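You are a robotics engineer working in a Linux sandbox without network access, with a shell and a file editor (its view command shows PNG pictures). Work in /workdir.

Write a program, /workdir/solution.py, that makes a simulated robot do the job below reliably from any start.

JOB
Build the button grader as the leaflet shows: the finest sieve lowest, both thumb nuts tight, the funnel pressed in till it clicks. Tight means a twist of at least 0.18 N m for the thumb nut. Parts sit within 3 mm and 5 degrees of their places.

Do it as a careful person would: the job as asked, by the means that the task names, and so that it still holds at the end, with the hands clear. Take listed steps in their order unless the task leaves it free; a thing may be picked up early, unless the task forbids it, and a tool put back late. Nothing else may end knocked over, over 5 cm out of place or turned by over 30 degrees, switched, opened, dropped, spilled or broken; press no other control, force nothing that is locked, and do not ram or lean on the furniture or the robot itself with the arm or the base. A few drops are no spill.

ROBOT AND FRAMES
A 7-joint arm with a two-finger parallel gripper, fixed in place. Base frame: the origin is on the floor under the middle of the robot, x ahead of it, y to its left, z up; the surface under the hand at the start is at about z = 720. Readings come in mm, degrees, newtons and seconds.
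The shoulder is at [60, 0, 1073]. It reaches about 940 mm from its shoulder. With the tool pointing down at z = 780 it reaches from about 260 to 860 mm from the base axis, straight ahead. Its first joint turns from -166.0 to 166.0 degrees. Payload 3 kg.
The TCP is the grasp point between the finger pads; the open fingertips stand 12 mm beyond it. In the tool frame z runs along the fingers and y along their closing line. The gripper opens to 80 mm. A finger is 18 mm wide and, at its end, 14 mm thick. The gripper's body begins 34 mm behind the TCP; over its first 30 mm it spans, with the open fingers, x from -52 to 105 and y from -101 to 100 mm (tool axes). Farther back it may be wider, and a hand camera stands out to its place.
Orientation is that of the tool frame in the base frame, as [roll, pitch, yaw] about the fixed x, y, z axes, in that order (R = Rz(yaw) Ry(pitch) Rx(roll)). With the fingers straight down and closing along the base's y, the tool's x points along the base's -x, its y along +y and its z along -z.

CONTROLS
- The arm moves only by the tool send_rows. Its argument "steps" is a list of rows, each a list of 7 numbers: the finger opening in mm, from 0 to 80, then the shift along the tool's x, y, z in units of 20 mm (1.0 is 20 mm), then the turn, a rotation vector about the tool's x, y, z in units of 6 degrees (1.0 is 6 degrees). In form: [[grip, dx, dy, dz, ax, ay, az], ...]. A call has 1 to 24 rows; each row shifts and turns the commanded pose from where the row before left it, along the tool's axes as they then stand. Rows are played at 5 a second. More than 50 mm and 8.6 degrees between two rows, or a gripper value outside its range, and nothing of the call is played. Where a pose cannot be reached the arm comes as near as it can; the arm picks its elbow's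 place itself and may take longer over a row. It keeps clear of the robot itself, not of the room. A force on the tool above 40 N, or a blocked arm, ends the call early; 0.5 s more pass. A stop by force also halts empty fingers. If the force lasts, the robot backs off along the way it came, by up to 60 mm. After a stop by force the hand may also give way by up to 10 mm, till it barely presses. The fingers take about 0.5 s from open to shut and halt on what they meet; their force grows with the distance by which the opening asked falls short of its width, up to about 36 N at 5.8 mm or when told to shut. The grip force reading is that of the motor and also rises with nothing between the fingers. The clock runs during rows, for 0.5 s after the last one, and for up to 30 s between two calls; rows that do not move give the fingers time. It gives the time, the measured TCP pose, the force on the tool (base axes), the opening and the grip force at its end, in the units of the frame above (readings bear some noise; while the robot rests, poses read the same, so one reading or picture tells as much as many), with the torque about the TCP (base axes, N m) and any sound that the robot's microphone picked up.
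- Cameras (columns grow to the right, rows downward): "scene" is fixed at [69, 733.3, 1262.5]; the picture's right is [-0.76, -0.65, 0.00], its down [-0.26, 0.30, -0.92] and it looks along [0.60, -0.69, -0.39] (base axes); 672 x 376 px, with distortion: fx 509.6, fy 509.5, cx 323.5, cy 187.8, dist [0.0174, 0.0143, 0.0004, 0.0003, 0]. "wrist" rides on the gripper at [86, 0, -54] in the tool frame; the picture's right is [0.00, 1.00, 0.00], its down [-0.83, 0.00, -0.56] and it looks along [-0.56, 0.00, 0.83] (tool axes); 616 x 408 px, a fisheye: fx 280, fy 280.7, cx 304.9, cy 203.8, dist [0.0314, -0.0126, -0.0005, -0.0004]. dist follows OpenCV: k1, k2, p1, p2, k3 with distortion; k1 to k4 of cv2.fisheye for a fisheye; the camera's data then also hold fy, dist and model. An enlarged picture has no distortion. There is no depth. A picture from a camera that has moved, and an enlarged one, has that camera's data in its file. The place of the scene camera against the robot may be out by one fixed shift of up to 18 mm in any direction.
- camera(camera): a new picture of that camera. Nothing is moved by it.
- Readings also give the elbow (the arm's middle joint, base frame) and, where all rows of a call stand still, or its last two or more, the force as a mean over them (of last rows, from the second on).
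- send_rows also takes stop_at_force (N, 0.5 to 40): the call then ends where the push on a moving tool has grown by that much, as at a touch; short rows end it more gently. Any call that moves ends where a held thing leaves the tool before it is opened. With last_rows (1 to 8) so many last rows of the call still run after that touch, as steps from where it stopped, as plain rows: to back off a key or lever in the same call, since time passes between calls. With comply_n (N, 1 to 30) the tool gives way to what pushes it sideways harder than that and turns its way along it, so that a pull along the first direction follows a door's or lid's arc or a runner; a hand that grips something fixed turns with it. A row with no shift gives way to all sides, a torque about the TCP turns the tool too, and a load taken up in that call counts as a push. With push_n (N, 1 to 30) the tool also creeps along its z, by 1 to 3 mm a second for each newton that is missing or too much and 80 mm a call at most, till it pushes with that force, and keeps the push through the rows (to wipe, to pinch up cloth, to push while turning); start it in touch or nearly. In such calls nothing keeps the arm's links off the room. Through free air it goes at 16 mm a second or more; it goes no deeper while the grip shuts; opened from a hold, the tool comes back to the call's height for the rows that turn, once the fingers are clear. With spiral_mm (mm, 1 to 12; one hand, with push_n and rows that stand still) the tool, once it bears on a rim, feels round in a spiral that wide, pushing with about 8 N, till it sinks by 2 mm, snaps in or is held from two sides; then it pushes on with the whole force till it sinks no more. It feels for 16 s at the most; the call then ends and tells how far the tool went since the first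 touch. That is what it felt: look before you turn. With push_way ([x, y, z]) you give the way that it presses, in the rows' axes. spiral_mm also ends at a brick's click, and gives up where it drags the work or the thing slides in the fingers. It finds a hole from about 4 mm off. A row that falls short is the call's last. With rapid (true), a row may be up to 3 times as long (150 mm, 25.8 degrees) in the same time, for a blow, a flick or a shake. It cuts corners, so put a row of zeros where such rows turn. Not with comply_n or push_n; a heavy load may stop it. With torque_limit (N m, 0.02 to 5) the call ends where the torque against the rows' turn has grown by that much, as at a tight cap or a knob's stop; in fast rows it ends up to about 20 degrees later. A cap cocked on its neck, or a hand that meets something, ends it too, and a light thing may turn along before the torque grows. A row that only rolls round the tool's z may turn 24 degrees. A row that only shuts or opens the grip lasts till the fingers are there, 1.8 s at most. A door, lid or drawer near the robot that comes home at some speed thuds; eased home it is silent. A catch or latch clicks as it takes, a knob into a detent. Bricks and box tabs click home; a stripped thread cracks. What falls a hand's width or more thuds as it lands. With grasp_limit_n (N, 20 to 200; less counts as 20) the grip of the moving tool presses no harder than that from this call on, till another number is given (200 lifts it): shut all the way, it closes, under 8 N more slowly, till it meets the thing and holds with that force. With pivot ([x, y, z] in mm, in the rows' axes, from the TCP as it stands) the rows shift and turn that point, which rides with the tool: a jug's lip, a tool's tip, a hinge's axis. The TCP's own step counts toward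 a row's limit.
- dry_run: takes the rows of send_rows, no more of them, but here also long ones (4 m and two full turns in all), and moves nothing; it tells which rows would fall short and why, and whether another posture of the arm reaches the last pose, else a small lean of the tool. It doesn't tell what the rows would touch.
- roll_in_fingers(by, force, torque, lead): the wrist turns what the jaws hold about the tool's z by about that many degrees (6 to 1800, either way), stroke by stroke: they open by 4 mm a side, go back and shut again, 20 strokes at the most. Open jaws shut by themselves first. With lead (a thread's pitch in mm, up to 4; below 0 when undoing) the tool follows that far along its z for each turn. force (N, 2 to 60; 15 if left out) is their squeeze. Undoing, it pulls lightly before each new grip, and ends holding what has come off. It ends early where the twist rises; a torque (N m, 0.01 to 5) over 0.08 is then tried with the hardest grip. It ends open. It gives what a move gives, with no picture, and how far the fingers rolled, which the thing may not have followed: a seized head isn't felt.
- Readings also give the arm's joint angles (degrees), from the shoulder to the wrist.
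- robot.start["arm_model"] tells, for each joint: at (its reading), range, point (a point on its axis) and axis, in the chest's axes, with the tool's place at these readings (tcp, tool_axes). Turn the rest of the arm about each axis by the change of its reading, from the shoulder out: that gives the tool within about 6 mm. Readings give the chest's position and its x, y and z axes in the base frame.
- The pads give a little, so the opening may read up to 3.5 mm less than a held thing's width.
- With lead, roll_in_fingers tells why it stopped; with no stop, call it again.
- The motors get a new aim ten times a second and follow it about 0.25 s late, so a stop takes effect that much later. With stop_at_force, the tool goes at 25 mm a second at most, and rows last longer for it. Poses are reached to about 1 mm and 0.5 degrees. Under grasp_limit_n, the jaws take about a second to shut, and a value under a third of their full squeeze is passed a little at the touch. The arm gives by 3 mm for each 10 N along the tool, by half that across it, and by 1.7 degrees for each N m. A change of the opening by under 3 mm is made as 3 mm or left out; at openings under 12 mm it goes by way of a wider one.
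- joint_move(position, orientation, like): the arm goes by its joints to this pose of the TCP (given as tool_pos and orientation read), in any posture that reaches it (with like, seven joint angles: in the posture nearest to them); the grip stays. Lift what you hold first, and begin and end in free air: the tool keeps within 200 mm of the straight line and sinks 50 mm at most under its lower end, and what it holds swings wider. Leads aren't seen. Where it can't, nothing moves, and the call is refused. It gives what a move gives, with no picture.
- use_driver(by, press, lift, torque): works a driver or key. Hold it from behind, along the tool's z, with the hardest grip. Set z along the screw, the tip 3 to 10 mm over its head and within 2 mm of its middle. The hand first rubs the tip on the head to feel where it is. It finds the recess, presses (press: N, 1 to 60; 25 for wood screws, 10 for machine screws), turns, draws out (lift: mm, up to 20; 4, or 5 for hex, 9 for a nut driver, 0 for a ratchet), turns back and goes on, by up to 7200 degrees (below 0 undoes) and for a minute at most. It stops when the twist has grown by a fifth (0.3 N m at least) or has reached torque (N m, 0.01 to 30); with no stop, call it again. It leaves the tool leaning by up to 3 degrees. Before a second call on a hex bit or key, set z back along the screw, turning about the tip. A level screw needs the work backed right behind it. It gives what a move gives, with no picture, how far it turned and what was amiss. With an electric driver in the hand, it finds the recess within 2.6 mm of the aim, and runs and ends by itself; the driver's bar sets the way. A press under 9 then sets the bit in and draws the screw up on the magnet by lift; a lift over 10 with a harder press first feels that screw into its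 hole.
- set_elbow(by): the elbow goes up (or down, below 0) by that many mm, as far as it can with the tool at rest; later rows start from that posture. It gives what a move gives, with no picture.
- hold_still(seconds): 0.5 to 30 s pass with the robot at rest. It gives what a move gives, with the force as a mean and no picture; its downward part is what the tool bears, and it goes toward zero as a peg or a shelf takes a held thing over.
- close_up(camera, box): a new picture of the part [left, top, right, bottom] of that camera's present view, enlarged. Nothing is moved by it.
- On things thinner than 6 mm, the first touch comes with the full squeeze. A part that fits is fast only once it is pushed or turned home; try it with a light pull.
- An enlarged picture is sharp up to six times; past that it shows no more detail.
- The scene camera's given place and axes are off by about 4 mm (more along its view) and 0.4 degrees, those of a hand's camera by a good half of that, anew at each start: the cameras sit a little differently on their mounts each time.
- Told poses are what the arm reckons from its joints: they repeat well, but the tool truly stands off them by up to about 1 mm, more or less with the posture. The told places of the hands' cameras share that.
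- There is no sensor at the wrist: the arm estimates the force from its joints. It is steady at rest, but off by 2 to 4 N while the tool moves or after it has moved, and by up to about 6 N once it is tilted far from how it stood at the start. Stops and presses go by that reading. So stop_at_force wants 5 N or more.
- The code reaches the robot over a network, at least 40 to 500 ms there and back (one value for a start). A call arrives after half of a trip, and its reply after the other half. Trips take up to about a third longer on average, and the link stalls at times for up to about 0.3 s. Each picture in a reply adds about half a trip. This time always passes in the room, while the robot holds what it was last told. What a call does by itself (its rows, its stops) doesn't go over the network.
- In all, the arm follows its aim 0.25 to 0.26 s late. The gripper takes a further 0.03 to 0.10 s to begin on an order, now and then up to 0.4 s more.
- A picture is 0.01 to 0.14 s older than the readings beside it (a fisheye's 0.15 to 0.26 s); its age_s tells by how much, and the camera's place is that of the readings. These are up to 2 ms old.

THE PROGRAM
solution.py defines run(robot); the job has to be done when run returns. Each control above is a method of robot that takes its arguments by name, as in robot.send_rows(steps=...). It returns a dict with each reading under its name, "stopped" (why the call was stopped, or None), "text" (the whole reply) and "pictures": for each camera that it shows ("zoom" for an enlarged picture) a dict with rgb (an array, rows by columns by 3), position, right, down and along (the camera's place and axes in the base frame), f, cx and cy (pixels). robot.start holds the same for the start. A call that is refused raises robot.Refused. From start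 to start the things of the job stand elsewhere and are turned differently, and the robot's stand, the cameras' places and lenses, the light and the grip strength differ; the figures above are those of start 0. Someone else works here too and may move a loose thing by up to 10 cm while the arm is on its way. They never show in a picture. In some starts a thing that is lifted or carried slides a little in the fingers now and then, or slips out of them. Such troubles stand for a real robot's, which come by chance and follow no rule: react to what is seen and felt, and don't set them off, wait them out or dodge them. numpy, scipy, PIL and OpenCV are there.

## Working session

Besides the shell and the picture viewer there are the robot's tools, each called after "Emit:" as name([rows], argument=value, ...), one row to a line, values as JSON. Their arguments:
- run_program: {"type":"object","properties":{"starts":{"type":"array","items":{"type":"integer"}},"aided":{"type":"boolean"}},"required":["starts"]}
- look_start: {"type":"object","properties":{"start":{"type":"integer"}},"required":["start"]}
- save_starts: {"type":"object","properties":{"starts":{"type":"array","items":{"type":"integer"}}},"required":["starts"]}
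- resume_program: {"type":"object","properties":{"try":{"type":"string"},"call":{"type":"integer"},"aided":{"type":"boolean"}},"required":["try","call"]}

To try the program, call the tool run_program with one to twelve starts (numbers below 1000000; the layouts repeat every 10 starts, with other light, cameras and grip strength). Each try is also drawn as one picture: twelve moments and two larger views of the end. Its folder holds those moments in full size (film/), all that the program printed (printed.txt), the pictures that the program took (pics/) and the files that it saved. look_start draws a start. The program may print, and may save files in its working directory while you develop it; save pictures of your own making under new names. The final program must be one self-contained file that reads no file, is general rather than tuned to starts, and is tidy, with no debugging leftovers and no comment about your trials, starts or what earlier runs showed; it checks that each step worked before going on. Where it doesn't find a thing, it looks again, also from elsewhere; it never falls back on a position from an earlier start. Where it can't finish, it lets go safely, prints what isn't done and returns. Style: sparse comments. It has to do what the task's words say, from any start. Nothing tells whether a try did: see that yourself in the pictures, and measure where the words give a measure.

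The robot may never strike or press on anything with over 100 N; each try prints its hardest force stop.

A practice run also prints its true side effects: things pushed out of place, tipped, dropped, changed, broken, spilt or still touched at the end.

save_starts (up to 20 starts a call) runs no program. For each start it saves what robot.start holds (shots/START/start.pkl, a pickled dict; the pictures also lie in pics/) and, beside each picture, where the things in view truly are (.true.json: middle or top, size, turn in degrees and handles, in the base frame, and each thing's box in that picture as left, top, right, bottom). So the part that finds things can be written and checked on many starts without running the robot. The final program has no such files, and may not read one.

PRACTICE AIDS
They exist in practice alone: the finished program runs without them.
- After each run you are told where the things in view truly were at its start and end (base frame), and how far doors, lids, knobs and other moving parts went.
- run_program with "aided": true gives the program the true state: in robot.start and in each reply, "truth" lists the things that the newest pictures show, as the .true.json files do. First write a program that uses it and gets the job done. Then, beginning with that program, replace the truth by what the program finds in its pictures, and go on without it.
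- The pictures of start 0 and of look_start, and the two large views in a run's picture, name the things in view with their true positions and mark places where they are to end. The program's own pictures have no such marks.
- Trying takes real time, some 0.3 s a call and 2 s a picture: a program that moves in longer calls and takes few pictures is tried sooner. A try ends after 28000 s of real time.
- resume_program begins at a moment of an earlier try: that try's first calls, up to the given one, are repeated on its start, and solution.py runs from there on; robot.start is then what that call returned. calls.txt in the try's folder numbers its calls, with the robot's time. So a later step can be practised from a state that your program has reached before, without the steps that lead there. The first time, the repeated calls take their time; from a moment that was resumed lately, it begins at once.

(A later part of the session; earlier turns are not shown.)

```bash
cd /workdir && grep -c "out of reach" runs/02[3-6]_*/log.txt; grep -h "best_turn" runs/024_*/log.txt | sed 's/.*world \([0-9]*\) .*/\1/' | sort -n | uniq -c; ls runs | sed 's/_.*//' | uniq -c | tail -8
```

```text
runs/023_start13/log.txt:0
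runs/024_start14/log.txt:0
runs/024_start20/log.txt:0
runs/024_start21/log.txt:0
runs/024_start22/log.txt:0
runs/024_start23/log.txt:0
runs/024_start25/log.txt:0
runs/024_start26/log.txt:0
runs/024_start27/log.txt:0
runs/024_start29/log.txt:0
runs/024_start34/log.txt:0
runs/024_start35/log.txt:0
runs/024_start38/log.txt:8
runs/025_start40/log.txt:0
runs/025_start41/log.txt:1
runs/025_start42/log.txt:0
runs/025_start43/log.txt:0
runs/025_start44/log.txt:0
runs/025_start45/log.txt:0
runs/025_start46/log.txt:0
runs/025_start47/log.txt:0
runs/025_start48/log.txt:0
runs/025_start49/log.txt:0
runs/025_start50/log.txt:0
runs/025_start53/log.txt:0
runs/026_start60/log.txt:3
runs/026_start61/log.txt:0
runs/026_start62/log.txt:0
runs/026_start63/log.txt:0
runs/026_start64/log.txt:0
runs/026_start65/log.txt:0
      1   best_turn spare 10 place [290.7 645.  732. ] grip [ 0.  43.4 21. ] tilt 0 roll -122
      1   best_turn spare 10 place [653.4 508.7 720. ] grip [12.   9.  17.2] tilt 4 roll 67
      1   best_turn spare 10 place [821.  112.9 720. ] grip [-51.3   9.   16.6] tilt 28 roll 93
      1   best_turn spare 11 place [500.5 622.5 720. ] grip [-0.9 -0.  16. ] tilt 7 roll 51
      1   best_turn spare 11 place [501.1 623.5 720. ] grip [-0.9 -0.  16. ] tilt 7 roll 51
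      1   best_turn spare 11 place [654.  518.6 720. ] grip [-74.5   9.   19.6] tilt 21 roll 81
      1   best_turn spare 11 place [765.8 153.6 720. ] grip [-39.3   9.   20. ] tilt 28 roll 92
      1   best_turn spare 11 place [799.8 257.2 720. ] grip [74.5 -0.  19. ] tilt 21 roll 94
      1   best_turn spare 12 place [624.7 166.6 720. ] grip [ 2.5 -0.  17.4] tilt 21 roll 17
      1   best_turn spare 12 place [843.5 103.4 720. ] grip [ 0.  0. 15.] tilt 0 roll 20
      1   best_turn spare 13 place [300.1 763.1 720. ] grip [62.5  9.  16.2] tilt 21 roll 84
      1   best_turn spare 13 place [645.2 527.3 720. ] grip [-75.3   9.   20. ] tilt 28 roll 84
      1   best_turn spare 15 place [ 788.4 -223.   720. ] grip [73.7  9.  15.6] tilt 14 roll 72
      1   best_turn spare 15 place [643.9 160.4 732. ] grip [ 0.  43.4 21. ] tilt 0 roll 98
      1   best_turn spare 15 place [695.4 210.3 732. ] grip [ 0.  43.4 21. ] tilt 0 roll 101
      1   best_turn spare 15 place [822.8 129.9 720. ] grip [74.5  9.  19.6] tilt 21 roll 104
      1   best_turn spare 16 place [ 645.3 -239.8  732. ] grip [ 0.  43.4 21. ] tilt 0 roll 58
      1   best_turn spare 16 place [389.8 644.4 732. ] grip [ 0.  43.4 21. ] tilt 0 roll 53
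      1   best_turn spare 16 place [390.5 645.4 732. ] grip [ 0.  43.4 21. ] tilt 0 roll 53
      1   best_turn spare 16 place [554.6 427.9 732. ] grip [ 0.  43.4 21. ] tilt 0 roll 77
      1   best_turn spare 16 place [625.2 356.9 732. ] grip [ 0.  43.4 21. ] tilt 0 roll 68
      1   best_turn spare 16 place [661.1 321.8 732. ] grip [ 0.  43.4 21. ] tilt 0 roll 64
      1   best_turn spare 16 place [661.7 320.3 732. ] grip [ 0.  43.4 21. ] tilt 0 roll 64
      1   best_turn spare 16 place [694.6 110.5 732. ] grip [ 0.  43.4 21. ] tilt 0 roll 92
      1   best_turn spare 16 place [695.3 109.7 732. ] grip [ 0.  43.4 21. ] tilt 0 roll 92
      1   best_turn spare 17 place [209.2 669.5 720. ] grip [ 3.5 43.4 33.9] tilt 30 roll 103
      1   best_turn spare 17 place [209.9 670.5 720. ] grip [ 3.5 43.4 33.9] tilt 30 roll 102
      1   best_turn spare 17 place [361.7 477.5 720. ] grip [ 0.   0.  13.8] tilt 0 roll -67
      1   best_turn spare 17 place [362.4 478.5 720. ] grip [ 0.   0.  13.8] tilt 0 roll -67
      1   best_turn spare 17 place [467.6 438.7 720. ] grip [-1.7 -0.  15.6] tilt 14 roll 107
      1   best_turn spare 17 place [467.8 438.9 720. ] grip [ 0.   0.  13.8] tilt 0 roll 107
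      1   best_turn spare 17 place [473.2 525.5 720. ] grip [-0.9 -0.  16. ] tilt 7 roll 98
      1   best_turn spare 17 place [473.9 526.5 720. ] grip [-0.9 -0.  16. ] tilt 7 roll 98
      1   best_turn spare 17 place [473.9 526.8 720. ] grip [ 0.  0. 15.] tilt 0 roll -64
      1   best_turn spare 17 place [474.2 523.8 720. ] grip [ 0.  0. 15.] tilt 0 roll -68
      1   best_turn spare 17 place [595.8  57.3 720. ] grip [-0.9 -0.  16. ] tilt 7 roll 106
      1   best_turn spare 17 place [623.  631.3 720. ] grip [ 0.  43.4 21. ] tilt 8 roll 101
      1   best_turn spare 17 place [623.6 632.2 720. ] grip [ 0.  43.4 21. ] tilt 8 roll 101
      1   best_turn spare 17 place [643.9 160.4 754. ] grip [ 0.  43.4 21. ] tilt 0 roll 100
      2   best_turn spare 17 place [643.9 160.4 776. ] grip [ 0.  43.4 21. ] tilt 0 roll 100
      1   best_turn spare 17 place [643.9 160.4 798. ] grip [  0.  -43.4  21. ] tilt 0 roll 99
      1   best_turn spare 17 place [643.9 160.4 820. ] grip [  0.  -43.4  21. ] tilt 0 roll 99
      1   best_turn spare 17 place [643.9 160.4 876.5] grip [ 0.   0.  13.8] tilt 0 roll 105
      1   best_turn spare 17 place [694.6 110.5 876.5] grip [ 0.   0.  13.8] tilt 0 roll 100
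      1   best_turn spare 17 place [695.3 109.7 876.5] grip [ 0.   0.  13.8] tilt 0 roll 100
      1   best_turn spare 17 place [695.4 210.3 754. ] grip [ 0.  43.4 21. ] tilt 0 roll 103
      1   best_turn spare 17 place [695.4 210.3 776. ] grip [ 0.  43.4 21. ] tilt 0 roll 103
      1   best_turn spare 17 place [695.4 210.3 798. ] grip [  0.  -43.4  21. ] tilt 0 roll 102
      1   best_turn spare 17 place [695.4 210.3 820. ] grip [  0.  -43.4  21. ] tilt 0 roll 102
      1   best_turn spare 17 place [695.4 210.3 876.5] grip [ 0.   0.  13.8] tilt 0 roll 108
      1   best_turn spare 17 place [739.5 312.3 720. ] grip [ 0.  43.4 21. ] tilt 0 roll -89
      1   best_turn spare 17 place [796.  271.6 720. ] grip [ 0.  43.4 21. ] tilt 0 roll -169
      1   best_turn spare 18 place [ -7.4 739.3 720. ] grip [ 0.  0. 27.] tilt 0 roll 19
      1   best_turn spare 18 place [ 10.1 556.8 720. ] grip [ 0.  43.4 21. ] tilt 0 roll 21
      1   best_turn spare 18 place [ 484.7 -185.9  720. ] grip [ 0.  0. 38.] tilt 0 roll 20
      1   best_turn spare 18 place [ 498.4 -579.2  720. ] grip [ 0.  0. 38.] tilt 0 roll 19
      1   best_turn spare 18 place [ 538.4 -239.2  720. ] grip [ 0.  43.4 21. ] tilt 0 roll 19
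      1   best_turn spare 18 place [ 555.9 -445.5  720. ] grip [ 0.  43.4 21. ] tilt 0 roll 21
      1   best_turn spare 18 place [ 644.  -192.6  720. ] grip [ 0.  0. 38.] tilt 0 roll 20
      2   best_turn spare 18 place [ 645.2 -307.8  886.5] grip [ 0.   0.  16.5] tilt 0 roll 20
      1   best_turn spare 18 place [ 645.2 -307.8  892. ] grip [ 0.  0. 15.] tilt 0 roll 20
      2   best_turn spare 18 place [ 645.3 -171.8  886.5] grip [ 0.   0.  16.5] tilt 0 roll 20
      1   best_turn spare 18 place [ 645.3 -171.8  892. ] grip [ 0.  0. 15.] tilt 0 roll 20
      1   best_turn spare 18 place [ 645.3 -239.8  754. ] grip [ 0.  43.4 21. ] tilt 0 roll 60
      1   best_turn spare 18 place [ 645.3 -239.8  776. ] grip [ 0.  43.4 21. ] tilt 0 roll 60
      1   best_turn spare 18 place [ 645.3 -239.8  798. ] grip [ 0.  43.4 21. ] tilt 0 roll 60
      1   best_turn spare 18 place [ 645.3 -239.8  820. ] grip [ 0.  43.4 21. ] tilt 0 roll 60
      1   best_turn spare 18 place [ 645.3 -239.8  842. ] grip [ 0.  43.4 21. ] tilt 0 roll 51
      1   best_turn spare 18 place [ 645.3 -239.8  864. ] grip [ 0.  0. 27.] tilt 0 roll 20
      1   best_turn spare 18 place [ 645.3 -239.8  876.5] grip [ 0.   0.  13.8] tilt 0 roll 68
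      1   best_turn spare 18 place [ 645.3 -239.8  885. ] grip [ 0.  0. 38.] tilt 0 roll 20
      1   best_turn spare 18 place [ 647.1 -466.7  720. ] grip [ 0.  43.4 21. ] tilt 0 roll 20
      1   best_turn spare 18 place [ 684.6 -396.7  720. ] grip [ 0.  43.4 21. ] tilt 8 roll -24
      1   best_turn spare 18 place [ 695.8 -113.9  720. ] grip [  0.  -43.4  21. ] tilt 0 roll 19
      1   best_turn spare 18 place [ 708.4 -530.5  720. ] grip [ 0.  43.4 21. ] tilt 8 roll 43
      1   best_turn spare 18 place [ 762.2 -235.9  720. ] grip [  0.  -43.4  21. ] tilt 0 roll 21
      1   best_turn spare 18 place [ 772.3 -139.2  720. ] grip [ 0.  0. 15.] tilt 0 roll 21
      1   best_turn spare 18 place [ 772.7 -139.9  720. ] grip [-0.9 -0.  16. ] tilt 7 roll 21
      1   best_turn spare 18 place [ 781.5 -175.1  720. ] grip [  0.  -43.4  21. ] tilt 0 roll 20
      1   best_turn spare 18 place [ 787.3 -117.8  720. ] grip [  0.  -43.4  21. ] tilt 0 roll 20
      1   best_turn spare 18 place [ 89.2 593.8 720. ] grip [ 0.  43.4 21. ] tilt 0 roll 19
      1   best_turn spare 18 place [ 89.9 594.7 720. ] grip [ 0.  43.4 21. ] tilt 0 roll 19
      1   best_turn spare 18 place [ 98.6 766.  720. ] grip [ 0.  0. 27.] tilt 0 roll 19
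      1   best_turn spare 18 place [ 99.2 762.5 720. ] grip [ 0.  0. 27.] tilt 0 roll 19
      1   best_turn spare 18 place [100.5 761.3 720. ] grip [ 0.  0. 27.] tilt 0 roll 21
      1   best_turn spare 18 place [101.4 486.8 720. ] grip [ 0.  0. 15.] tilt 0 roll 19
      1   best_turn spare 18 place [109.2 773.8 720. ] grip [ 0.  0. 27.] tilt 0 roll 20
      1   best_turn spare 18 place [112.2 718.3 720. ] grip [ 0.   0.  13.8] tilt 0 roll 26
      1   best_turn spare 18 place [112.6 717.8 720. ] grip [62.5 -0.  16.2] tilt 21 roll 28
      1   best_turn spare 18 place [121.4 730.6 720. ] grip [ 0.  43.4 21. ] tilt 0 roll -18
      1   best_turn spare 18 place [141.4 606.8 720. ] grip [ 0.  43.4 21. ] tilt 0 roll 25
      1   best_turn spare 18 place [206.7 525.  720. ] grip [ 0.  43.4 21. ] tilt 0 roll 20
      1   best_turn spare 18 place [207.4 526.  720. ] grip [ 0.  43.4 21. ] tilt 0 roll 20
      1   best_turn spare 18 place [209.2 765.5 720. ] grip [ 1.7 -0.  16.8] tilt 14 roll 19
      1   best_turn spare 18 place [209.2 766.3 720. ] grip [ 0.  0. 15.] tilt 0 roll 21
      1   best_turn spare 18 place [209.6 671.1 720. ] grip [ 0.  43.4 21. ] tilt 0 roll 26
      1   best_turn spare 18 place [209.9 766.5 720. ] grip [ 1.7 -0.  16.8] tilt 14 roll 21
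      1   best_turn spare 18 place [209.9 767.5 720. ] grip [ 0.  0. 15.] tilt 0 roll 21
      1   best_turn spare 18 place [214.2 693.8 720. ] grip [ 0.  43.4 21. ] tilt 0 roll 37
      1   best_turn spare 18 place [218.9 498.1 720. ] grip [ 0.  43.4 21. ] tilt 0 roll 20
      3   best_turn spare 18 place [222.7 645.  886.5] grip [ 0.   0.  16.5] tilt 0 roll 20
      1   best_turn spare 18 place [222.7 645.  892. ] grip [ 0.  0. 15.] tilt 0 roll 20
      1   best_turn spare 18 place [230.5 717.5 720. ] grip [ 0.  43.4 21. ] tilt 0 roll 53
      1   best_turn spare 18 place [232.4 714.7 720. ] grip [ 0.  43.4 21. ] tilt 0 roll 52
      1   best_turn spare 18 place [240.2 552.3 720. ] grip [ 0.  43.4 21. ] tilt 0 roll 20
      1   best_turn spare 18 place [264.2 803.8 720. ] grip [ 1.7 -0.  16.8] tilt 14 roll 18
      2   best_turn spare 18 place [264.9 804.7 720. ] grip [ 1.7 -0.  16.8] tilt 14 roll 18
      1   best_turn spare 18 place [267.6 540.6 720. ] grip [ 0.  43.4 21. ] tilt 0 roll 21
      1   best_turn spare 18 place [290.7 645.  754. ] grip [ 0.  43.4 21. ] tilt 0 roll 63
      1   best_turn spare 18 place [290.7 645.  776. ] grip [ 0.  43.4 21. ] tilt 0 roll 63
      1   best_turn spare 18 place [290.7 645.  798. ] grip [ 0.  43.4 21. ] tilt 0 roll 63
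      1   best_turn spare 18 place [290.7 645.  820. ] grip [ 0.  43.4 21. ] tilt 0 roll 63
      1   best_turn spare 18 place [290.7 645.  842. ] grip [ 0.  43.4 21. ] tilt 0 roll 54
      1   best_turn spare 18 place [290.7 645.  864. ] grip [ 0.  0. 27.] tilt 0 roll 20
      1   best_turn spare 18 place [290.7 645.  876.5] grip [ 0.   0.  13.8] tilt 0 roll 70
      1   best_turn spare 18 place [290.7 645.  885. ] grip [ 0.  0. 38.] tilt 0 roll 20
      1   best_turn spare 18 place [320.2 398.6 720. ] grip [ 0.  0. 15.] tilt 0 roll 21
      1   best_turn spare 18 place [321.8 644.6 886.5] grip [ 0.   0.  16.5] tilt 0 roll 20
      1   best_turn spare 18 place [321.8 644.6 892. ] grip [ 0.  0. 15.] tilt 0 roll 20
      2   best_turn spare 18 place [322.5 645.6 886.5] grip [ 0.   0.  16.5] tilt 0 roll 20
      1   best_turn spare 18 place [322.5 645.6 892. ] grip [ 0.  0. 15.] tilt 0 roll 20
      1   best_turn spare 18 place [324.2 446.2 720. ] grip [ 0.  43.4 21. ] tilt 0 roll 21
      1   best_turn spare 18 place [324.8 443.4 720. ] grip [ 0.  43.4 21. ] tilt 0 roll 21
      1   best_turn spare 18 place [340.9 452.5 720. ] grip [ 0.  43.4 21. ] tilt 0 roll 20
      1   best_turn spare 18 place [358.7 644.9 886.5] grip [ 0.   0.  16.5] tilt 0 roll 19
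      1   best_turn spare 18 place [358.7 644.9 892. ] grip [ 0.  0. 15.] tilt 0 roll 19
      1   best_turn spare 18 place [360.2 581.8 720. ] grip [ 0.  0. 15.] tilt 0 roll 21
      1   best_turn spare 18 place [361.5 582.3 720. ] grip [ 0.  0. 15.] tilt 0 roll 21
      1   best_turn spare 18 place [380.2 476.1 720. ] grip [ 0.  43.4 21. ] tilt 0 roll 20
      1   best_turn spare 18 place [383.  348.7 720. ] grip [ 0.  0. 15.] tilt 0 roll 19
      1   best_turn spare 18 place [383.6 348.4 720. ] grip [ 0.  0. 15.] tilt 0 roll 19
      1   best_turn spare 18 place [385.1 536.8 720. ] grip [ 0.  0. 15.] tilt 0 roll -19
      1   best_turn spare 18 place [389.8 644.4 732. ] grip [-0.7 42.4 27.9] tilt 3 roll 53
      1   best_turn spare 18 place [389.8 644.4 754. ] grip [ 0.  43.4 21. ] tilt 0 roll 55
      1   best_turn spare 18 place [389.8 644.4 776. ] grip [ 0.  43.4 21. ] tilt 0 roll 55
      1   best_turn spare 18 place [389.8 644.4 798. ] grip [ 0.  43.4 21. ] tilt 0 roll 55
      1   best_turn spare 18 place [389.8 644.4 820. ] grip [ 0.  43.4 21. ] tilt 0 roll 55
      1   best_turn spare 18 place [389.8 644.4 842. ] grip [ 0.  43.4 21. ] tilt 0 roll 47
      3   best_turn spare 18 place [389.8 644.4 864. ] grip [ 0.  0. 27.] tilt 0 roll 19
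      1   best_turn spare 18 place [389.8 644.4 876.5] grip [ 0.   0.  13.8] tilt 0 roll 63
      1   best_turn spare 18 place [389.8 644.4 885. ] grip [ 0.  0. 38.] tilt 0 roll 19
      1   best_turn spare 18 place [390.5 645.4 754. ] grip [ 0.  43.4 21. ] tilt 0 roll 55
      1   best_turn spare 18 place [390.5 645.4 776. ] grip [ 0.  43.4 21. ] tilt 0 roll 55
      1   best_turn spare 18 place [390.5 645.4 798. ] grip [ 0.  43.4 21. ] tilt 0 roll 55
      1   best_turn spare 18 place [390.5 645.4 820. ] grip [ 0.  43.4 21. ] tilt 0 roll 55
      1   best_turn spare 18 place [390.5 645.4 842. ] grip [ 0.  43.4 21. ] tilt 0 roll 47
      1   best_turn spare 18 place [390.5 645.4 864. ] grip [ 0.  0. 27.] tilt 0 roll 19
      1   best_turn spare 18 place [390.5 645.4 876.5] grip [ 0.   0.  13.8] tilt 0 roll 63
      1   best_turn spare 18 place [390.5 645.4 885. ] grip [ 0.  0. 38.] tilt 0 roll 19
      1   best_turn spare 18 place [391.4 381.8 720. ] grip [ 0.  0. 38.] tilt 0 roll 19
      1   best_turn spare 18 place [392.7 351.1 720. ] grip [ 0.  0. 15.] tilt 0 roll 21
      1   best_turn spare 18 place [418.3 372.3 720. ] grip [ 0.  43.4 21. ] tilt 0 roll 20
      1   best_turn spare 18 place [427.  371.1 720. ] grip [ 0.  43.4 21. ] tilt 0 roll 21
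      1   best_turn spare 18 place [430.2 719.8 720. ] grip [ 1.2 -0.  28.4] tilt 10 roll 21
< truncated lines 186-218 >
...  21. ] tilt 0 roll 8
      1   best_turn spare 18 place [554.6 427.9 754. ] grip [ 0.  43.4 21. ] tilt 0 roll 79
      1   best_turn spare 18 place [554.6 427.9 776. ] grip [ 0.  43.4 21. ] tilt 0 roll 79
      1   best_turn spare 18 place [554.6 427.9 798. ] grip [ 0.  43.4 21. ] tilt 0 roll 79
      1   best_turn spare 18 place [554.6 427.9 820. ] grip [ 0.  43.4 21. ] tilt 0 roll 79
      1   best_turn spare 18 place [554.6 427.9 842. ] grip [ 0.  43.4 21. ] tilt 0 roll 71
      1   best_turn spare 18 place [554.6 427.9 864. ] grip [ 1.2 -0.  28.4] tilt 10 roll 20
      1   best_turn spare 18 place [554.6 427.9 864. ] grip [ 2.4 -0.  29.4] tilt 20 roll 20
      1   best_turn spare 18 place [554.6 427.9 876.5] grip [ 0.   0.  13.8] tilt 0 roll 86
      1   best_turn spare 18 place [554.6 427.9 885. ] grip [ 0.  0. 38.] tilt 0 roll 20
      1   best_turn spare 18 place [556.9 611.7 720. ] grip [ 0.9 -0.  16. ] tilt 7 roll 21
      1   best_turn spare 18 place [557.  611.7 720. ] grip [ 0.  0. 15.] tilt 0 roll 21
      1   best_turn spare 18 place [558.4 216.2 720. ] grip [ 0.  0. 15.] tilt 0 roll 19
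      1   best_turn spare 18 place [559.2 440.  720. ] grip [ 0.  43.4 21. ] tilt 0 roll 66
      1   best_turn spare 18 place [559.2 501.3 720. ] grip [ 0.  0. 38.] tilt 0 roll 19
      1   best_turn spare 18 place [559.9 501.  720. ] grip [ 0.  0. 38.] tilt 0 roll 19
      1   best_turn spare 18 place [561.1 440.9 720. ] grip [ 0.  43.4 21. ] tilt 0 roll 66
      1   best_turn spare 18 place [563.  512.2 720. ] grip [48.9 -0.  14.8] tilt 7 roll 17
      1   best_turn spare 18 place [563.5 512.7 720. ] grip [ 0.   0.  13.8] tilt 0 roll 15
      1   best_turn spare 18 place [564.7 -15.9 720. ] grip [ 0.  43.4 21. ] tilt 0 roll 20
      1   best_turn spare 18 place [569.   47.4 720. ] grip [ 0.  0. 15.] tilt 0 roll 19
      1   best_turn spare 18 place [569.2 141.2 720. ] grip [ 0.  43.4 21. ] tilt 0 roll 19
      1   best_turn spare 18 place [569.8 139.7 720. ] grip [ 0.  43.4 21. ] tilt 0 roll 21
      1   best_turn spare 18 place [576.2 245.8 720. ] grip [-75.3  -0.   16.6] tilt 28 roll 23
      1   best_turn spare 18 place [577.2 405.  886.5] grip [ 0.   0.  16.5] tilt 0 roll 19
      1   best_turn spare 18 place [577.2 405.  892. ] grip [ 0.  0. 15.] tilt 0 roll 19
      1   best_turn spare 18 place [580.7 172.1 720. ] grip [ 2.5 -0.  17.4] tilt 21 roll 20
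      1   best_turn spare 18 place [580.7 172.6 720. ] grip [ 0.  0. 15.] tilt 0 roll 20
      1   best_turn spare 18 place [582.1 625.  720. ] grip [ 0.9 -0.  16. ] tilt 7 roll 8
      1   best_turn spare 18 place [587.2 262.9 720. ] grip [  0.  -43.4  21. ] tilt 0 roll 20
      1   best_turn spare 18 place [588.5 199.7 720. ] grip [ 0.  43.4 21. ] tilt 0 roll 31
      1   best_turn spare 18 place [597.3  73.4 720. ] grip [ 0.  43.4 21. ] tilt 0 roll 19
      1   best_turn spare 18 place [598.5 413.4 720. ] grip [  0.  -43.4  21. ] tilt 0 roll 21
      1   best_turn spare 18 place [599.8 485.9 720. ] grip [ 0.  43.4 21. ] tilt 0 roll 62
      1   best_turn spare 18 place [600.2 245.8 720. ] grip [-74.5  -0.   16.2] tilt 21 roll 22
      1   best_turn spare 18 place [600.7 245.9 720. ] grip [ 0.   0.  13.8] tilt 0 roll 25
      1   best_turn spare 18 place [602.7 379.9 886.5] grip [ 0.   0.  16.5] tilt 0 roll 20
      1   best_turn spare 18 place [602.7 379.9 892. ] grip [ 0.  0. 15.] tilt 0 roll 20
      1   best_turn spare 18 place [603.3 474.8 720. ] grip [ 0.  0. 15.] tilt 0 roll 19
      1   best_turn spare 18 place [604.5 473.6 720. ] grip [ 0.  0. 15.] tilt 0 roll 19
      1   best_turn spare 18 place [605.8 376.1 720. ] grip [  0.  -43.4  21. ] tilt 0 roll 20
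      1   best_turn spare 18 place [610.3 342.1 720. ] grip [-39.3  -0.   16.6] tilt 28 roll 30
      1   best_turn spare 18 place [610.7 341.7 720. ] grip [ 0.   0.  13.8] tilt 0 roll 32
      2   best_turn spare 18 place [613.  369.9 886.5] grip [ 0.   0.  16.5] tilt 0 roll 21
      1   best_turn spare 18 place [613.  369.9 892. ] grip [ 0.  0. 15.] tilt 0 roll 21
      1   best_turn spare 18 place [613.8 368.6 886.5] grip [ 0.   0.  16.5] tilt 0 roll 21
      1   best_turn spare 18 place [613.8 368.6 892. ] grip [ 0.  0. 15.] tilt 0 roll 21
      1   best_turn spare 18 place [625.2 356.9 732. ] grip [ 0.  42.2 23.2] tilt 4 roll 70
      1   best_turn spare 18 place [625.2 356.9 754. ] grip [ 0.  43.4 21. ] tilt 0 roll 70
      1   best_turn spare 18 place [625.2 356.9 776. ] grip [ 0.  43.4 21. ] tilt 0 roll 70
      1   best_turn spare 18 place [625.2 356.9 798. ] grip [ 0.  43.4 21. ] tilt 0 roll 70
      1   best_turn spare 18 place [625.2 356.9 820. ] grip [ 0.  43.4 21. ] tilt 0 roll 70
      1   best_turn spare 18 place [625.2 356.9 842. ] grip [ 0.  43.4 21. ] tilt 0 roll 62
      1   best_turn spare 18 place [625.2 356.9 864. ] grip [ 0.  0. 27.] tilt 0 roll 19
      1   best_turn spare 18 place [625.2 356.9 876.5] grip [12.   0.  13.8] tilt 0 roll 78
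      1   best_turn spare 18 place [625.2 356.9 885. ] grip [ 0.  0. 38.] tilt 0 roll 19
      1   best_turn spare 18 place [632.  -20.2 720. ] grip [ 0.  0. 38.] tilt 0 roll 44
      1   best_turn spare 18 place [634.3 -17.9 720. ] grip [-1.7 -0.  39.8] tilt 14 roll 20
      1   best_turn spare 18 place [635.1 459.3 720. ] grip [ 0.  43.4 21. ] tilt 0 roll 19
      1   best_turn spare 18 place [636.  352.2 720. ] grip [  0.  -43.4  21. ] tilt 0 roll 21
      1   best_turn spare 18 place [643.9  92.4 886.5] grip [ 0.   0.  16.5] tilt 0 roll 21
      2   best_turn spare 18 place [643.9  92.4 892. ] grip [ 0.  0. 15.] tilt 0 roll 21
      1   best_turn spare 18 place [643.9 160.4 842. ] grip [  0.  -43.4  21. ] tilt 0 roll 56
      1   best_turn spare 18 place [643.9 160.4 864. ] grip [ 2.4 -0.  29.4] tilt 20 roll 19
      1   best_turn spare 18 place [643.9 160.4 885. ] grip [ 0.  0. 38.] tilt 0 roll 19
      1   best_turn spare 18 place [643.9 228.4 886.5] grip [ 0.   0.  16.5] tilt 0 roll 19
      1   best_turn spare 18 place [643.9 228.4 892. ] grip [ 0.  0. 15.] tilt 0 roll 19
      1   best_turn spare 18 place [653.4  42.  720. ] grip [ 0.  0. 27.] tilt 0 roll 20
      1   best_turn spare 18 place [661.1 321.8 754. ] grip [ 0.  43.4 21. ] tilt 0 roll 66
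      1   best_turn spare 18 place [661.1 321.8 776. ] grip [ 0.  43.4 21. ] tilt 0 roll 66
      1   best_turn spare 18 place [661.1 321.8 798. ] grip [ 0.  43.4 21. ] tilt 0 roll 66
      1   best_turn spare 18 place [661.1 321.8 820. ] grip [ 0.  43.4 21. ] tilt 0 roll 66
      1   best_turn spare 18 place [661.1 321.8 842. ] grip [ 0.  43.4 21. ] tilt 0 roll 57
      1   best_turn spare 18 place [661.1 321.8 864. ] grip [ 0.  0. 27.] tilt 0 roll 19
      1   best_turn spare 18 place [661.1 321.8 876.5] grip [ 0.   0.  13.8] tilt 0 roll 73
      1   best_turn spare 18 place [661.1 321.8 885. ] grip [ 0.  0. 38.] tilt 0 roll 19
      1   best_turn spare 18 place [661.7 320.3 754. ] grip [ 0.  43.4 21. ] tilt 0 roll 66
      1   best_turn spare 18 place [661.7 320.3 776. ] grip [ 0.  43.4 21. ] tilt 0 roll 66
      1   best_turn spare 18 place [661.7 320.3 798. ] grip [ 0.  43.4 21. ] tilt 0 roll 66
      1   best_turn spare 18 place [661.7 320.3 820. ] grip [ 0.  43.4 21. ] tilt 0 roll 66
      1   best_turn spare 18 place [661.7 320.3 842. ] grip [ 0.  43.4 21. ] tilt 0 roll 57
      1   best_turn spare 18 place [661.7 320.3 864. ] grip [ 0.  0. 27.] tilt 0 roll 19
      1   best_turn spare 18 place [661.7 320.3 876.5] grip [ 0.   0.  13.8] tilt 0 roll 73
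      1   best_turn spare 18 place [661.7 320.3 885. ] grip [ 0.  0. 38.] tilt 0 roll 19
      1   best_turn spare 18 place [664.5  48.6 720. ] grip [-1.7 -0.  39.8] tilt 14 roll 21
      1   best_turn spare 18 place [665.9 -55.5 720. ] grip [ 0.  0. 15.] tilt 0 roll 39
      4   best_turn spare 18 place [673.3 308.8 886.5] grip [ 0.   0.  16.5] tilt 0 roll 20
      1   best_turn spare 18 place [673.3 308.8 892. ] grip [ 0.  0. 15.] tilt 0 roll 20
      1   best_turn spare 18 place [676.7 -91.9 720. ] grip [-51.3  -0.   16.6] tilt 28 roll 20
      1   best_turn spare 18 place [676.7 -92.3 720. ] grip [ 0.   0.  13.8] tilt 0 roll 22
      1   best_turn spare 18 place [681.7 478.8 720. ] grip [ 0.  43.4 21. ] tilt 0 roll 21
      1   best_turn spare 18 place [682.4 479.7 720. ] grip [ 0.  43.4 21. ] tilt 0 roll 21
      1   best_turn spare 18 place [688.  441.2 720. ] grip [48.9  9.  14.8] tilt 7 roll 87
      1   best_turn spare 18 place [691.  -59.6 720. ] grip [  0.  -43.4  21. ] tilt 0 roll 36
      1   best_turn spare 18 place [693.5 -62.8 720. ] grip [ 0.  0. 15.] tilt 0 roll 20
      1   best_turn spare 18 place [694.5  42.5 886.5] grip [ 0.   0.  16.5] tilt 0 roll 20
      1   best_turn spare 18 place [694.5  42.5 892. ] grip [ 0.  0. 15.] tilt 0 roll 20
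      1   best_turn spare 18 place [694.6 110.5 754. ] grip [ 0.  43.4 21. ] tilt 0 roll 94
      1   best_turn spare 18 place [694.6 110.5 776. ] grip [ 0.  43.4 21. ] tilt 0 roll 94
      1   best_turn spare 18 place [694.6 110.5 798. ] grip [  0.  -43.4  21. ] tilt 0 roll 94
      1   best_turn spare 18 place [694.6 110.5 820. ] grip [  0.  -43.4  21. ] tilt 0 roll 94
      1   best_turn spare 18 place [694.6 110.5 842. ] grip [ 0.  43.4 21. ] tilt 0 roll -31
      1   best_turn spare 18 place [694.6 110.5 864. ] grip [ 1.2 -0.  28.4] tilt 10 roll 20
      1   best_turn spare 18 place [694.6 110.5 885. ] grip [ 0.  0. 38.] tilt 0 roll 20
      1   best_turn spare 18 place [694.6 190.  720. ] grip [ 0.  43.4 21. ] tilt 0 roll 21
      1   best_turn spare 18 place [694.8 178.5 886.5] grip [ 0.   0.  16.5] tilt 0 roll 20
      1   best_turn spare 18 place [694.8 178.5 892. ] grip [ 0.  0. 15.] tilt 0 roll 20
      1   best_turn spare 18 place [695.2 177.7 886.5] grip [ 0.   0.  16.5] tilt 0 roll 19
      1   best_turn spare 18 place [695.2 177.7 892. ] grip [ 0.  0. 15.] tilt 0 roll 19
      1   best_turn spare 18 place [695.3 109.7 754. ] grip [ 0.  43.4 21. ] tilt 0 roll 94
      1   best_turn spare 18 place [695.3 109.7 776. ] grip [ 0.  43.4 21. ] tilt 0 roll 94
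      1   best_turn spare 18 place [695.3 109.7 798. ] grip [  0.  -43.4  21. ] tilt 0 roll 93
      1   best_turn spare 18 place [695.3 109.7 820. ] grip [  0.  -43.4  21. ] tilt 0 roll 93
      1   best_turn spare 18 place [695.3 109.7 842. ] grip [  0.  -43.4  21. ] tilt 0 roll 50
      1   best_turn spare 18 place [695.3 109.7 864. ] grip [ 0.  0. 27.] tilt 0 roll 20
      1   best_turn spare 18 place [695.3 109.7 885. ] grip [ 0.  0. 38.] tilt 0 roll 20
      2   best_turn spare 18 place [695.3 142.3 886.5] grip [ 0.   0.  16.5] tilt 0 roll 21
      1   best_turn spare 18 place [695.3 142.3 892. ] grip [ 0.  0. 15.] tilt 0 roll 21
      1   best_turn spare 18 place [695.4 210.3 842. ] grip [ 0.  43.4 21. ] tilt 0 roll -23
      1   best_turn spare 18 place [695.4 210.3 864. ] grip [ 2.4 -0.  29.4] tilt 20 roll 20
      1   best_turn spare 18 place [695.4 210.3 885. ] grip [ 0.  0. 38.] tilt 0 roll 20
      3   best_turn spare 18 place [695.5  41.7 886.5] grip [ 0.   0.  16.5] tilt 0 roll 20
      1   best_turn spare 18 place [695.5  41.7 892. ] grip [ 0.  0. 15.] tilt 0 roll 20
      1   best_turn spare 18 place [695.5 130.  720. ] grip [ 0.  0. 15.] tilt 0 roll 34
      2   best_turn spare 18 place [695.5 278.3 886.5] grip [ 0.   0.  16.5] tilt 0 roll 20
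      1   best_turn spare 18 place [695.5 278.3 892. ] grip [ 0.  0. 15.] tilt 0 roll 20
      1   best_turn spare 18 place [696.1 128.4 720. ] grip [ 0.  0. 15.] tilt 0 roll 33
      1   best_turn spare 18 place [698.5 391.6 720. ] grip [ 0.  0. 27.] tilt 0 roll 20
      2   best_turn spare 18 place [709.2 273.7 886.5] grip [ 0.   0.  16.5] tilt 0 roll 20
      1   best_turn spare 18 place [709.2 273.7 892. ] grip [ 0.  0. 15.] tilt 0 roll 20
      1   best_turn spare 18 place [709.6 272.  886.5] grip [ 0.   0.  16.5] tilt 0 roll 20
      1   best_turn spare 18 place [709.6 272.  892. ] grip [ 0.  0. 15.] tilt 0 roll 20
      1   best_turn spare 18 place [732.3 -66.6 720. ] grip [ 0.  0. 38.] tilt 0 roll 20
      1   best_turn spare 18 place [732.7 307.3 720. ] grip [ 0.  43.4 21. ] tilt 0 roll 30
      1   best_turn spare 18 place [733.  -63.8 720. ] grip [ 0.  0. 38.] tilt 0 roll 21
      1   best_turn spare 18 place [735.9  83.7 720. ] grip [ 0.  0. 38.] tilt 0 roll 19
      1   best_turn spare 18 place [736.5 386.2 720. ] grip [74.5 -0.  16.2] tilt 21 roll 33
      1   best_turn spare 18 place [737.3 504.7 720. ] grip [ 2.4 -0.  29.4] tilt 20 roll 21
      1   best_turn spare 18 place [737.9 387.6 720. ] grip [ 0.   0.  13.8] tilt 0 roll 30
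      1   best_turn spare 18 place [740.3 -40.1 720. ] grip [ 0.  43.4 21. ] tilt 0 roll 19
      1   best_turn spare 18 place [740.9 -81.7 720. ] grip [ 0.  0. 15.] tilt 0 roll 61
      1   best_turn spare 18 place [742.1 -81.7 720. ] grip [ 0.  0. 15.] tilt 0 roll 61
      1   best_turn spare 18 place [746.   70.9 720. ] grip [ 0.  43.4 21. ] tilt 0 roll 21
      1   best_turn spare 18 place [750.3 272.4 720. ] grip [ 0.  43.4 21. ] tilt 0 roll 83
      1   best_turn spare 18 place [754.8 287.4 720. ] grip [74.5 -0.  16.2] tilt 21 roll 25
      1   best_turn spare 18 place [755.  287.3 720. ] grip [ 0.   0.  13.8] tilt 0 roll 23
      1   best_turn spare 18 place [755.5 225.  720. ] grip [ 0.  43.4 21. ] tilt 0 roll 21
      1   best_turn spare 18 place [756.1 223.4 720. ] grip [ 0.  43.4 21. ] tilt 0 roll 21
      1   best_turn spare 18 place [756.5 149.8 720. ] grip [ 0.  0. 38.] tilt 0 roll 20
      1   best_turn spare 18 place [762.8 384.9 720. ] grip [ 1.2 -0.  28.4] tilt 10 roll 21
      1   best_turn spare 18 place [770.9 341.2 720. ] grip [ 0.  43.4 21. ] tilt 16 roll 0
      1   best_turn spare 18 place [775.8 453.6 720. ] grip [ 2.4 -0.  29.4] tilt 20 roll 20
      1   best_turn spare 18 place [808.5 -21.6 720. ] grip [ 0.  0. 15.] tilt 0 roll 20
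      1   best_turn spare 18 place [808.5 -21.8 720. ] grip [ 0.  0. 15.] tilt 0 roll 30
      1   best_turn spare 18 place [811.  -72.1 720. ] grip [-0.9 -0.  16. ] tilt 7 roll 20
      1   best_turn spare 18 place [853.4 172.5 720. ] grip [ 0.  43.4 21. ] tilt 0 roll 26
      1   best_turn spare 18 place [864.  272.3 720. ] grip [ 0.  43.4 21. ] tilt 8 roll 82
      1   best_turn spare 18 place [881.1 124.7 720. ] grip [ 0.  43.4 21. ] tilt 0 roll 61
      1   best_turn spare 18 place [881.7 126.2 720. ] grip [ 0.  43.4 21. ] tilt 0 roll 63
      1   best_turn spare 4 place [459.9 742.2 720. ] grip [ 3.5 43.4 33.9] tilt 34 roll -13
      1   best_turn spare 5 place [458.  741.3 720. ] grip [ 3.5 43.4 33.9] tilt 34 roll -13
      1   best_turn spare 7 place [737.3 409.7 720. ] grip [-1.7 -0.  18.4] tilt 15 roll 79
      1   best_turn spare 8 place [736.7 411.2 720. ] grip [10.3 -0.  18.4] tilt 15 roll 80
      1 020
      1 021
     12 022
      1 023
     12 024
     12 025
      6 026
      3 027
```

```bash
cd /workdir && grep -h "out of reach" runs/024_start38/log.txt runs/025_start41/log.txt runs/026_start60/log.txt | sed 's/F \[.*out of reach, approached as far as the arm can//' | cut -c1-200
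```

```text
    4.2 set_elbow 0 {'by': 200} [-387.6, 301.3, 1141.5] [179.7, 0.1, -124.0] : row 1']
    5.4 set_elbow 0 {'by': 200} [-387.6, 301.3, 1141.5] [179.7, 0.1, -124.0] : row 1']
    9.5 set_elbow 0 {'by': 200} [-437.7, 52.9, 1180.3] [-179.7, -0.1, -95.8] : row 1']
    11.0 set_elbow 0 {'by': 200} [-437.7, 52.6, 1180.3] [-179.7, -0.1, -95.8] : row 1']
    14.8 set_elbow 0 {'by': 200} [-239.1, 20.7, 1349.8] [180.0, -0.2, -94.3] : row 1']
    16.2 set_elbow 0 {'by': 200} [-239.1, 20.5, 1349.7] [180.0, -0.2, -94.2] : row 1']
    20.3 set_elbow 0 {'by': 200} [-50.1, 7.9, 1449.7] [180.0, -0.2, -94.3] : row 1']
    21.4 set_elbow 0 {'by': 200} [-49.9, 7.8, 1449.8] [180.0, -0.2, -94.2] : row 1']
    397.6 set_elbow 0 {'by': 100} [466.5, -13.8, 776.3] [-179.8, 21.0, 150.5] : row 1']
    123.2 send_rows 4 {} [786.9, 314.3, 1008.6] [-179.7, 0.3, 14.2] : row 4 (row 4: the arm is stretched; short by 8.0 mm and 0.0 degrees)']
    124.2 send_rows 1 {} [786.9, 314.3, 1011.4] [-179.7, 0.2, 14.2] : row 1 (row 1: the arm is stretched; short by 7.0 mm and 0.0 degrees)']
    125.2 send_rows 1 {} [787.3, 313.2, 1013.2] [-179.7, 0.1, 14.2] : row 1 (row 1: the arm is stretched; short by 5.0 mm and 0.0 degrees)']
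```

```bash
cd /workdir && grep -h "examine\|^LOCATED\|^locate" runs/027_*/log.txt runs/026_*/log.txt | sed 's/array//g; s/np.float64//g' | cut -c1-170; grep -n -B6 "not where" runs/027_*/log.txt | cut -c1-220 | head -20
```

```text
locate 0 first thumb nut found on table
  examine [393.4 350.3 720. ] v 34 0.63 (([393.3, 351.5, 727.2]), 1) truth [([393.0, 351.0, 727.0], 0), ([570.0, 307.0, 727.0], 180)]
LOCATED first thumb nut ([393.3, 351.5, 727.2], 1) 20s
locate 1 second thumb nut MISSING
  examine [518.5 105.2 720. ] v 40 0.00 None truth [([393.0, 351.0, 727.0], 0), ([570.0, 307.0, 727.0], 180)]
  examine [568.  297.2 720. ] v 46 0.53 (([569.9, 308.1, 727.1]), 180) truth [([393.0, 351.0, 727.0], 0), ([570.0, 307.0, 727.0], 180)]
LOCATED second thumb nut ([569.9, 308.1, 727.1], 180) 60s
locate 2 second thumb nut MISSING
  examine [518.5 105.2 720. ] v 66 0.00 None truth [([393.0, 351.0, 727.0], 0), ([629.0, 273.0, 733.0], 90)]
  examine [628.  271.7 720. ] v 72 0.49 (([629.9, 273.9, 733.3]), 87) truth [([393.0, 351.0, 727.0], 0), ([629.0, 273.0, 733.0], 90)]
  examine [473.5 411.2 720. ] v 78 0.49 (([400.9, 452.2, 752.2]), 83) truth [([393.0, 351.0, 727.0], 0), ([629.0, 273.0, 733.0], 90)]
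  examine [555.2 428.4 720. ] v 84 0.00 None truth [([393.0, 351.0, 727.0], 0), ([629.0, 273.0, 733.0], 90)]
LOCATED second thumb nut ([400.9, 452.2, 752.2], 83) 108s
locate 3 second thumb nut MISSING
  examine [517.1 106.7 720. ] v 106 0.00 None truth [([393.0, 351.0, 727.0], 0), ([629.0, 273.0, 733.0], 90)]
  examine [628.1 271.7 720. ] v 112 0.46 (([629.6, 273.9, 733.2]), 90) truth [([393.0, 351.0, 727.0], 0), ([629.0, 273.0, 733.0], 90)]
  examine [475.1 409.7 720. ] v 118 0.00 None truth [([393.0, 351.0, 727.0], 0), ([629.0, 273.0, 733.0], 90)]
  examine [555.3 428.4 720. ] v 124 0.00 None truth [([393.0, 351.0, 727.0], 0), ([629.0, 273.0, 733.0], 90)]
LOCATED second thumb nut ([629.6, 273.9, 733.2], 90) 104s
locate 4 second thumb nut found on table
  examine [624.7 264.  720. ] v 144 0.68 (([623.6, 264.4, 727.1]), 1) truth [([393.0, 351.0, 727.0], 0), ([623.0, 263.0, 727.0], 0)]
LOCATED second thumb nut ([623.6, 264.4, 727.1], 1) 17s
locate 5 funnel MISSING
  examine [529.1 114.2 720. ] v 150 0.65 (([539.6, 127.6, 742.5]), 64) truth [([539.0, 127.0, 742.0], 64)]
LOCATED funnel ([539.6, 127.6, 742.5], 64) 48s
locate 6 funnel found on table
  examine [697.2 169.  720. ] v 165 0.67 (([697.1, 172.7, 741.6]), 0) truth [([697.0, 172.0, 741.0], 0)]
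LOCATED funnel ([697.1, 172.7, 741.6], 0) 43s
locate 7 funnel MISSING
  examine [635.7 123.2 720. ] v 190 0.60 (([641.6, 124.8, 741.6]), 180) truth [([641.0, 124.0, 741.0], 180)]
LOCATED funnel ([641.6, 124.8, 741.6], 180) 46s
locate 8 funnel MISSING
  examine [635.5 123.3 720. ] v 214 0.58 (([641.7, 124.9, 741.6]), 180) truth [([641.0, 124.0, 741.0], 180)]
LOCATED funnel ([641.7, 124.9, 741.6], 180) 48s
locate 9 funnel MISSING
  examine [636.9 123.3 720. ] v 238 0.54 (([641.7, 125.1, 741.6]), 180) truth [([641.0, 124.0, 741.0], 180)]
LOCATED funnel ([641.7, 125.1, 741.6], 180) 51s
locate 0 funnel MISSING
  examine [735.1  87.3 720. ] v 32 0.65 (([749.6,  95.4, 742.5]), 64) truth [([749.0, 96.0, 742.0], 64)]
LOCATED funnel ([749.6, 95.4, 742.5], 64) 51s
locate 1 funnel found on table
  examine [750.7 107.2 720. ] v 47 0.66 (([749.5, 109. , 741.6]), 0) truth [([749.0, 109.0, 741.0], 0)]
LOCATED funnel ([749.5, 109.0, 741.6], 0) 38s
locate 2 first thumb nut found on table
  examine [607.  194.8 720. ] v 67 0.65 (([607.5, 194.9, 727.1]), 1) truth [([582.0, 627.0, 727.0], 0), ([607.0, 195.0, 727.0], 0)]
LOCATED first thumb nut ([607.5, 194.9, 727.1], 1) 21s
locate 3 funnel MISSING
  examine [703.6  89.  720. ] v 92 0.56 (([697.5,  86.9, 741.6]), 180) truth [([697.0, 87.0, 741.0], 180)]
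LOCATED funnel ([697.5, 86.9, 741.6], 180) 41s
locate 0 funnel MISSING
  examine [362.8 378.7 720. ] v 32 0.59 (([350.8, 375.3, 741.6]), 180) truth [([351.0, 375.0, 741.0], 180)]
LOCATED funnel ([350.8, 375.3, 741.6], 180) 51s
locate 1 funnel MISSING
  examine [377.8 392.2 720. ] v 52 0.61 (([365.9, 405.8, 742.5]), 64) truth [([366.0, 406.0, 742.0], 64)]
LOCATED funnel ([365.9, 405.8, 742.5], 64) 57s
locate 2 funnel MISSING
  examine [377.9 392.2 720. ] v 76 0.58 (([366.4, 406.1, 742.5]), 64) truth [([366.0, 406.0, 742.0], 64)]
LOCATED funnel ([366.4, 406.1, 742.5], 64) 53s
locate 0 catch pan found on table
LOCATED catch pan ([801.5, 294.3, 734.6], 0) 2s
locate 1 red sieve found on table
LOCATED red sieve ([725.0, -33.3, 734.4], 0) 2s
locate 2 sieve lid found on table
LOCATED sieve lid ([701.5, 392.1, 738.6], 1) 4s
locate 3 second thumb nut MISSING
LOCATED second thumb nut ([678.7, 177.2, 894.5], 2) 41s
locate 4 second thumb nut found on table
LOCATED second thumb nut ([581.0, 193.3, 727.7], 0) 1s
locate 5 funnel found on table
LOCATED funnel ([533.0, -160.3, 741.9], 1) 3s
locate 6 funnel found on table
LOCATED funnel ([558.2, -133.0, 742.0], 1) 2s
locate 7 funnel MISSING
LOCATED funnel ([588.6, -145.1, 742.9], 64) 97s
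locate 8 funnel found on table
LOCATED funnel ([605.3, -142.9, 742.2], 1) 2s
locate 0 yellow sieve found on table
LOCATED yellow sieve None 40s
locate 1 yellow sieve found on table
LOCATED yellow sieve None 47s
locate 2 yellow sieve found on table
LOCATED yellow sieve None 42s
locate 3 yellow sieve found on table
LOCATED yellow sieve None 47s
locate 4 yellow sieve found on table
LOCATED yellow sieve None 40s
locate 5 yellow sieve found on table
LOCATED yellow sieve None 49s
locate 6 yellow sieve found on table
LOCATED yellow sieve None 37s
locate 0 sieve lid found on table
LOCATED sieve lid ([775.0, 452.3, 738.7], 0) 2s
locate 1 first thumb nut found on table
LOCATED first thumb nut ([605.8, 474.0, 727.5], 3) 1s
locate 2 first thumb nut found on table
LOCATED first thumb nut ([612.8, 464.0, 727.9], 2) 1s
locate 3 second thumb nut MISSING
LOCATED second thumb nut None 41s
locate 4 second thumb nut MISSING
LOCATED second thumb nut None 47s
locate 5 second thumb nut MISSING
LOCATED second thumb nut None 44s
locate 6 second thumb nut MISSING
LOCATED second thumb nut None 44s
locate 7 second thumb nut MISSING
LOCATED second thumb nut None 38s
locate 8 second thumb nut MISSING
LOCATED second thumb nut None 37s
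locate 9 second thumb nut MISSING
LOCATED second thumb nut None 29s
locate 10 second thumb nut MISSING
LOCATED second thumb nut None 33s
locate 0 catch pan found on table
LOCATED catch pan ([749.8, 269.1, 734.4], 0) 3s
locate 1 yellow sieve found on table
LOCATED yellow sieve ([786.0, -175.3, 734.8], 0) 1s
locate 2 funnel MISSING
LOCATED funnel ([621.7, -210.5, 742.6], 64) 129s
locate 3 funnel found on table
LOCATED funnel ([638.7, -170.7, 742.6], 0) 3s
locate 4 funnel MISSING
LOCATED funnel ([632.7, -184.8, 742.7], 64) 119s
locate 5 funnel MISSING
LOCATED funnel ([644.9, -189.9, 743.0], 64) 126s
locate 6 funnel found on table
LOCATED funnel ([639.6, -171.1, 742.3], 1) 2s
locate 7 funnel MISSING
LOCATED funnel ([585.8, -272.4, 744.3], 180) 100s
locate 8 funnel MISSING
LOCATED funnel ([585.8, -272.4, 744.1], 179) 94s
locate 9 funnel MISSING
LOCATED funnel ([585.6, -272.4, 744.2], 180) 97s
locate 10 funnel MISSING
LOCATED funnel ([585.6, -272.3, 744.4], 180) 97s
locate 0 first thumb nut found on table
LOCATED first thumb nut ([472.5, 526.6, 727.8], 4) 1s
locate 1 first thumb nut found on table
LOCATED first thumb nut ([473.2, 501.1, 727.5], 4) 1s
locate 2 first thumb nut found on table
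LOCATED first thumb nut ([472.8, 501.9, 727.6], 2) 1s
locate 3 orange sieve found on table
LOCATED orange sieve ([244.3, 565.9, 734.8], 0) 3s
locate 4 sieve lid found on table
LOCATED sieve lid ([98.3, 757.7, 738.9], 0) 3s
locate 5 clamp bar found on table
LOCATED clamp bar ([364.8, 490.6, 725.5], 0) 2s
locate 6 first thumb nut found on table
LOCATED first thumb nut ([263.3, 804.4, 727.8], 1) 1s
locate 7 funnel found on table
LOCATED funnel ([504.1, 558.9, 742.6], 0) 2s
locate 8 funnel found on table
LOCATED funnel ([503.6, 556.7, 742.2], 0) 2s
locate 9 funnel MISSING
LOCATED funnel None 97s
locate 10 funnel MISSING
LOCATED funnel None 111s
locate 11 funnel MISSING
LOCATED funnel None 108s
locate 12 funnel MISSING
LOCATED funnel None 108s
locate 13 funnel MISSING
LOCATED funnel None 90s
locate 0 catch pan found on table
LOCATED catch pan ([555.8, 263.3, 733.9], 0) 2s
locate 1 blue sieve found on table
LOCATED blue sieve ([599.0, 171.4, 733.9], 0) 2s
locate 2 green sieve found on table
LOCATED green sieve ([438.0, 397.8, 733.9], 0) 2s
locate 3 first thumb nut found on table
LOCATED first thumb nut ([501.9, 347.3, 727.1], 1) 1s
locate 4 second thumb nut MISSING
LOCATED second thumb nut None 48s
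locate 5 second thumb nut MISSING
LOCATED second thumb nut None 46s
locate 6 second thumb nut MISSING
LOCATED second thumb nut None 46s
locate 7 second thumb nut MISSING
LOCATED second thumb nut None 43s
locate 8 second thumb nut MISSING
LOCATED second thumb nut None 44s
locate 9 second thumb nut MISSING
LOCATED second thumb nut None 35s
locate 10 second thumb nut MISSING
LOCATED second thumb nut None 37s
runs/027_start68/log.txt-161-    578.5 send_rows 2 {} [403.7, 345.4, 974.9] [179.8, -0.1, -39.4] F [0.2, 0.1, -2.0] w 69.8 0.0 
runs/027_start68/log.txt-162-    583.4 send_rows 20 {} [383.7, 400.9, 815.6] [170.3, -14.2, -152.6] F [1.5, 1.2, 1.8] w 69.8 0.0 
runs/027_start68/log.txt-163-  fit funnel v58 score 0.28 at [349.3 400.9 728.8] tilt 63.8 change [-4.8 -0.3  0. ] [0. 0. 0.] 0.2s
runs/027_start68/log.txt-164-      truth funnel [366.0, 406.0, 742.0] tilt 64 yaw -62.0 err [ 1.4  1.6 -3.8]
runs/027_start68/log.txt-165-  fit funnel v58 score 0.28 at [349.3 400.9 728.7] tilt 63.8 change [-4.9 -0.3  0. ] [0. 0. 0.] 0.3s
runs/027_start68/log.txt-166-      truth funnel [366.0, 406.0, 742.0] tilt 64 yaw -62.0 err [ 1.4  1.6 -3.8]
runs/027_start68/log.txt:167:PRINT funnel it is not where it was
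```

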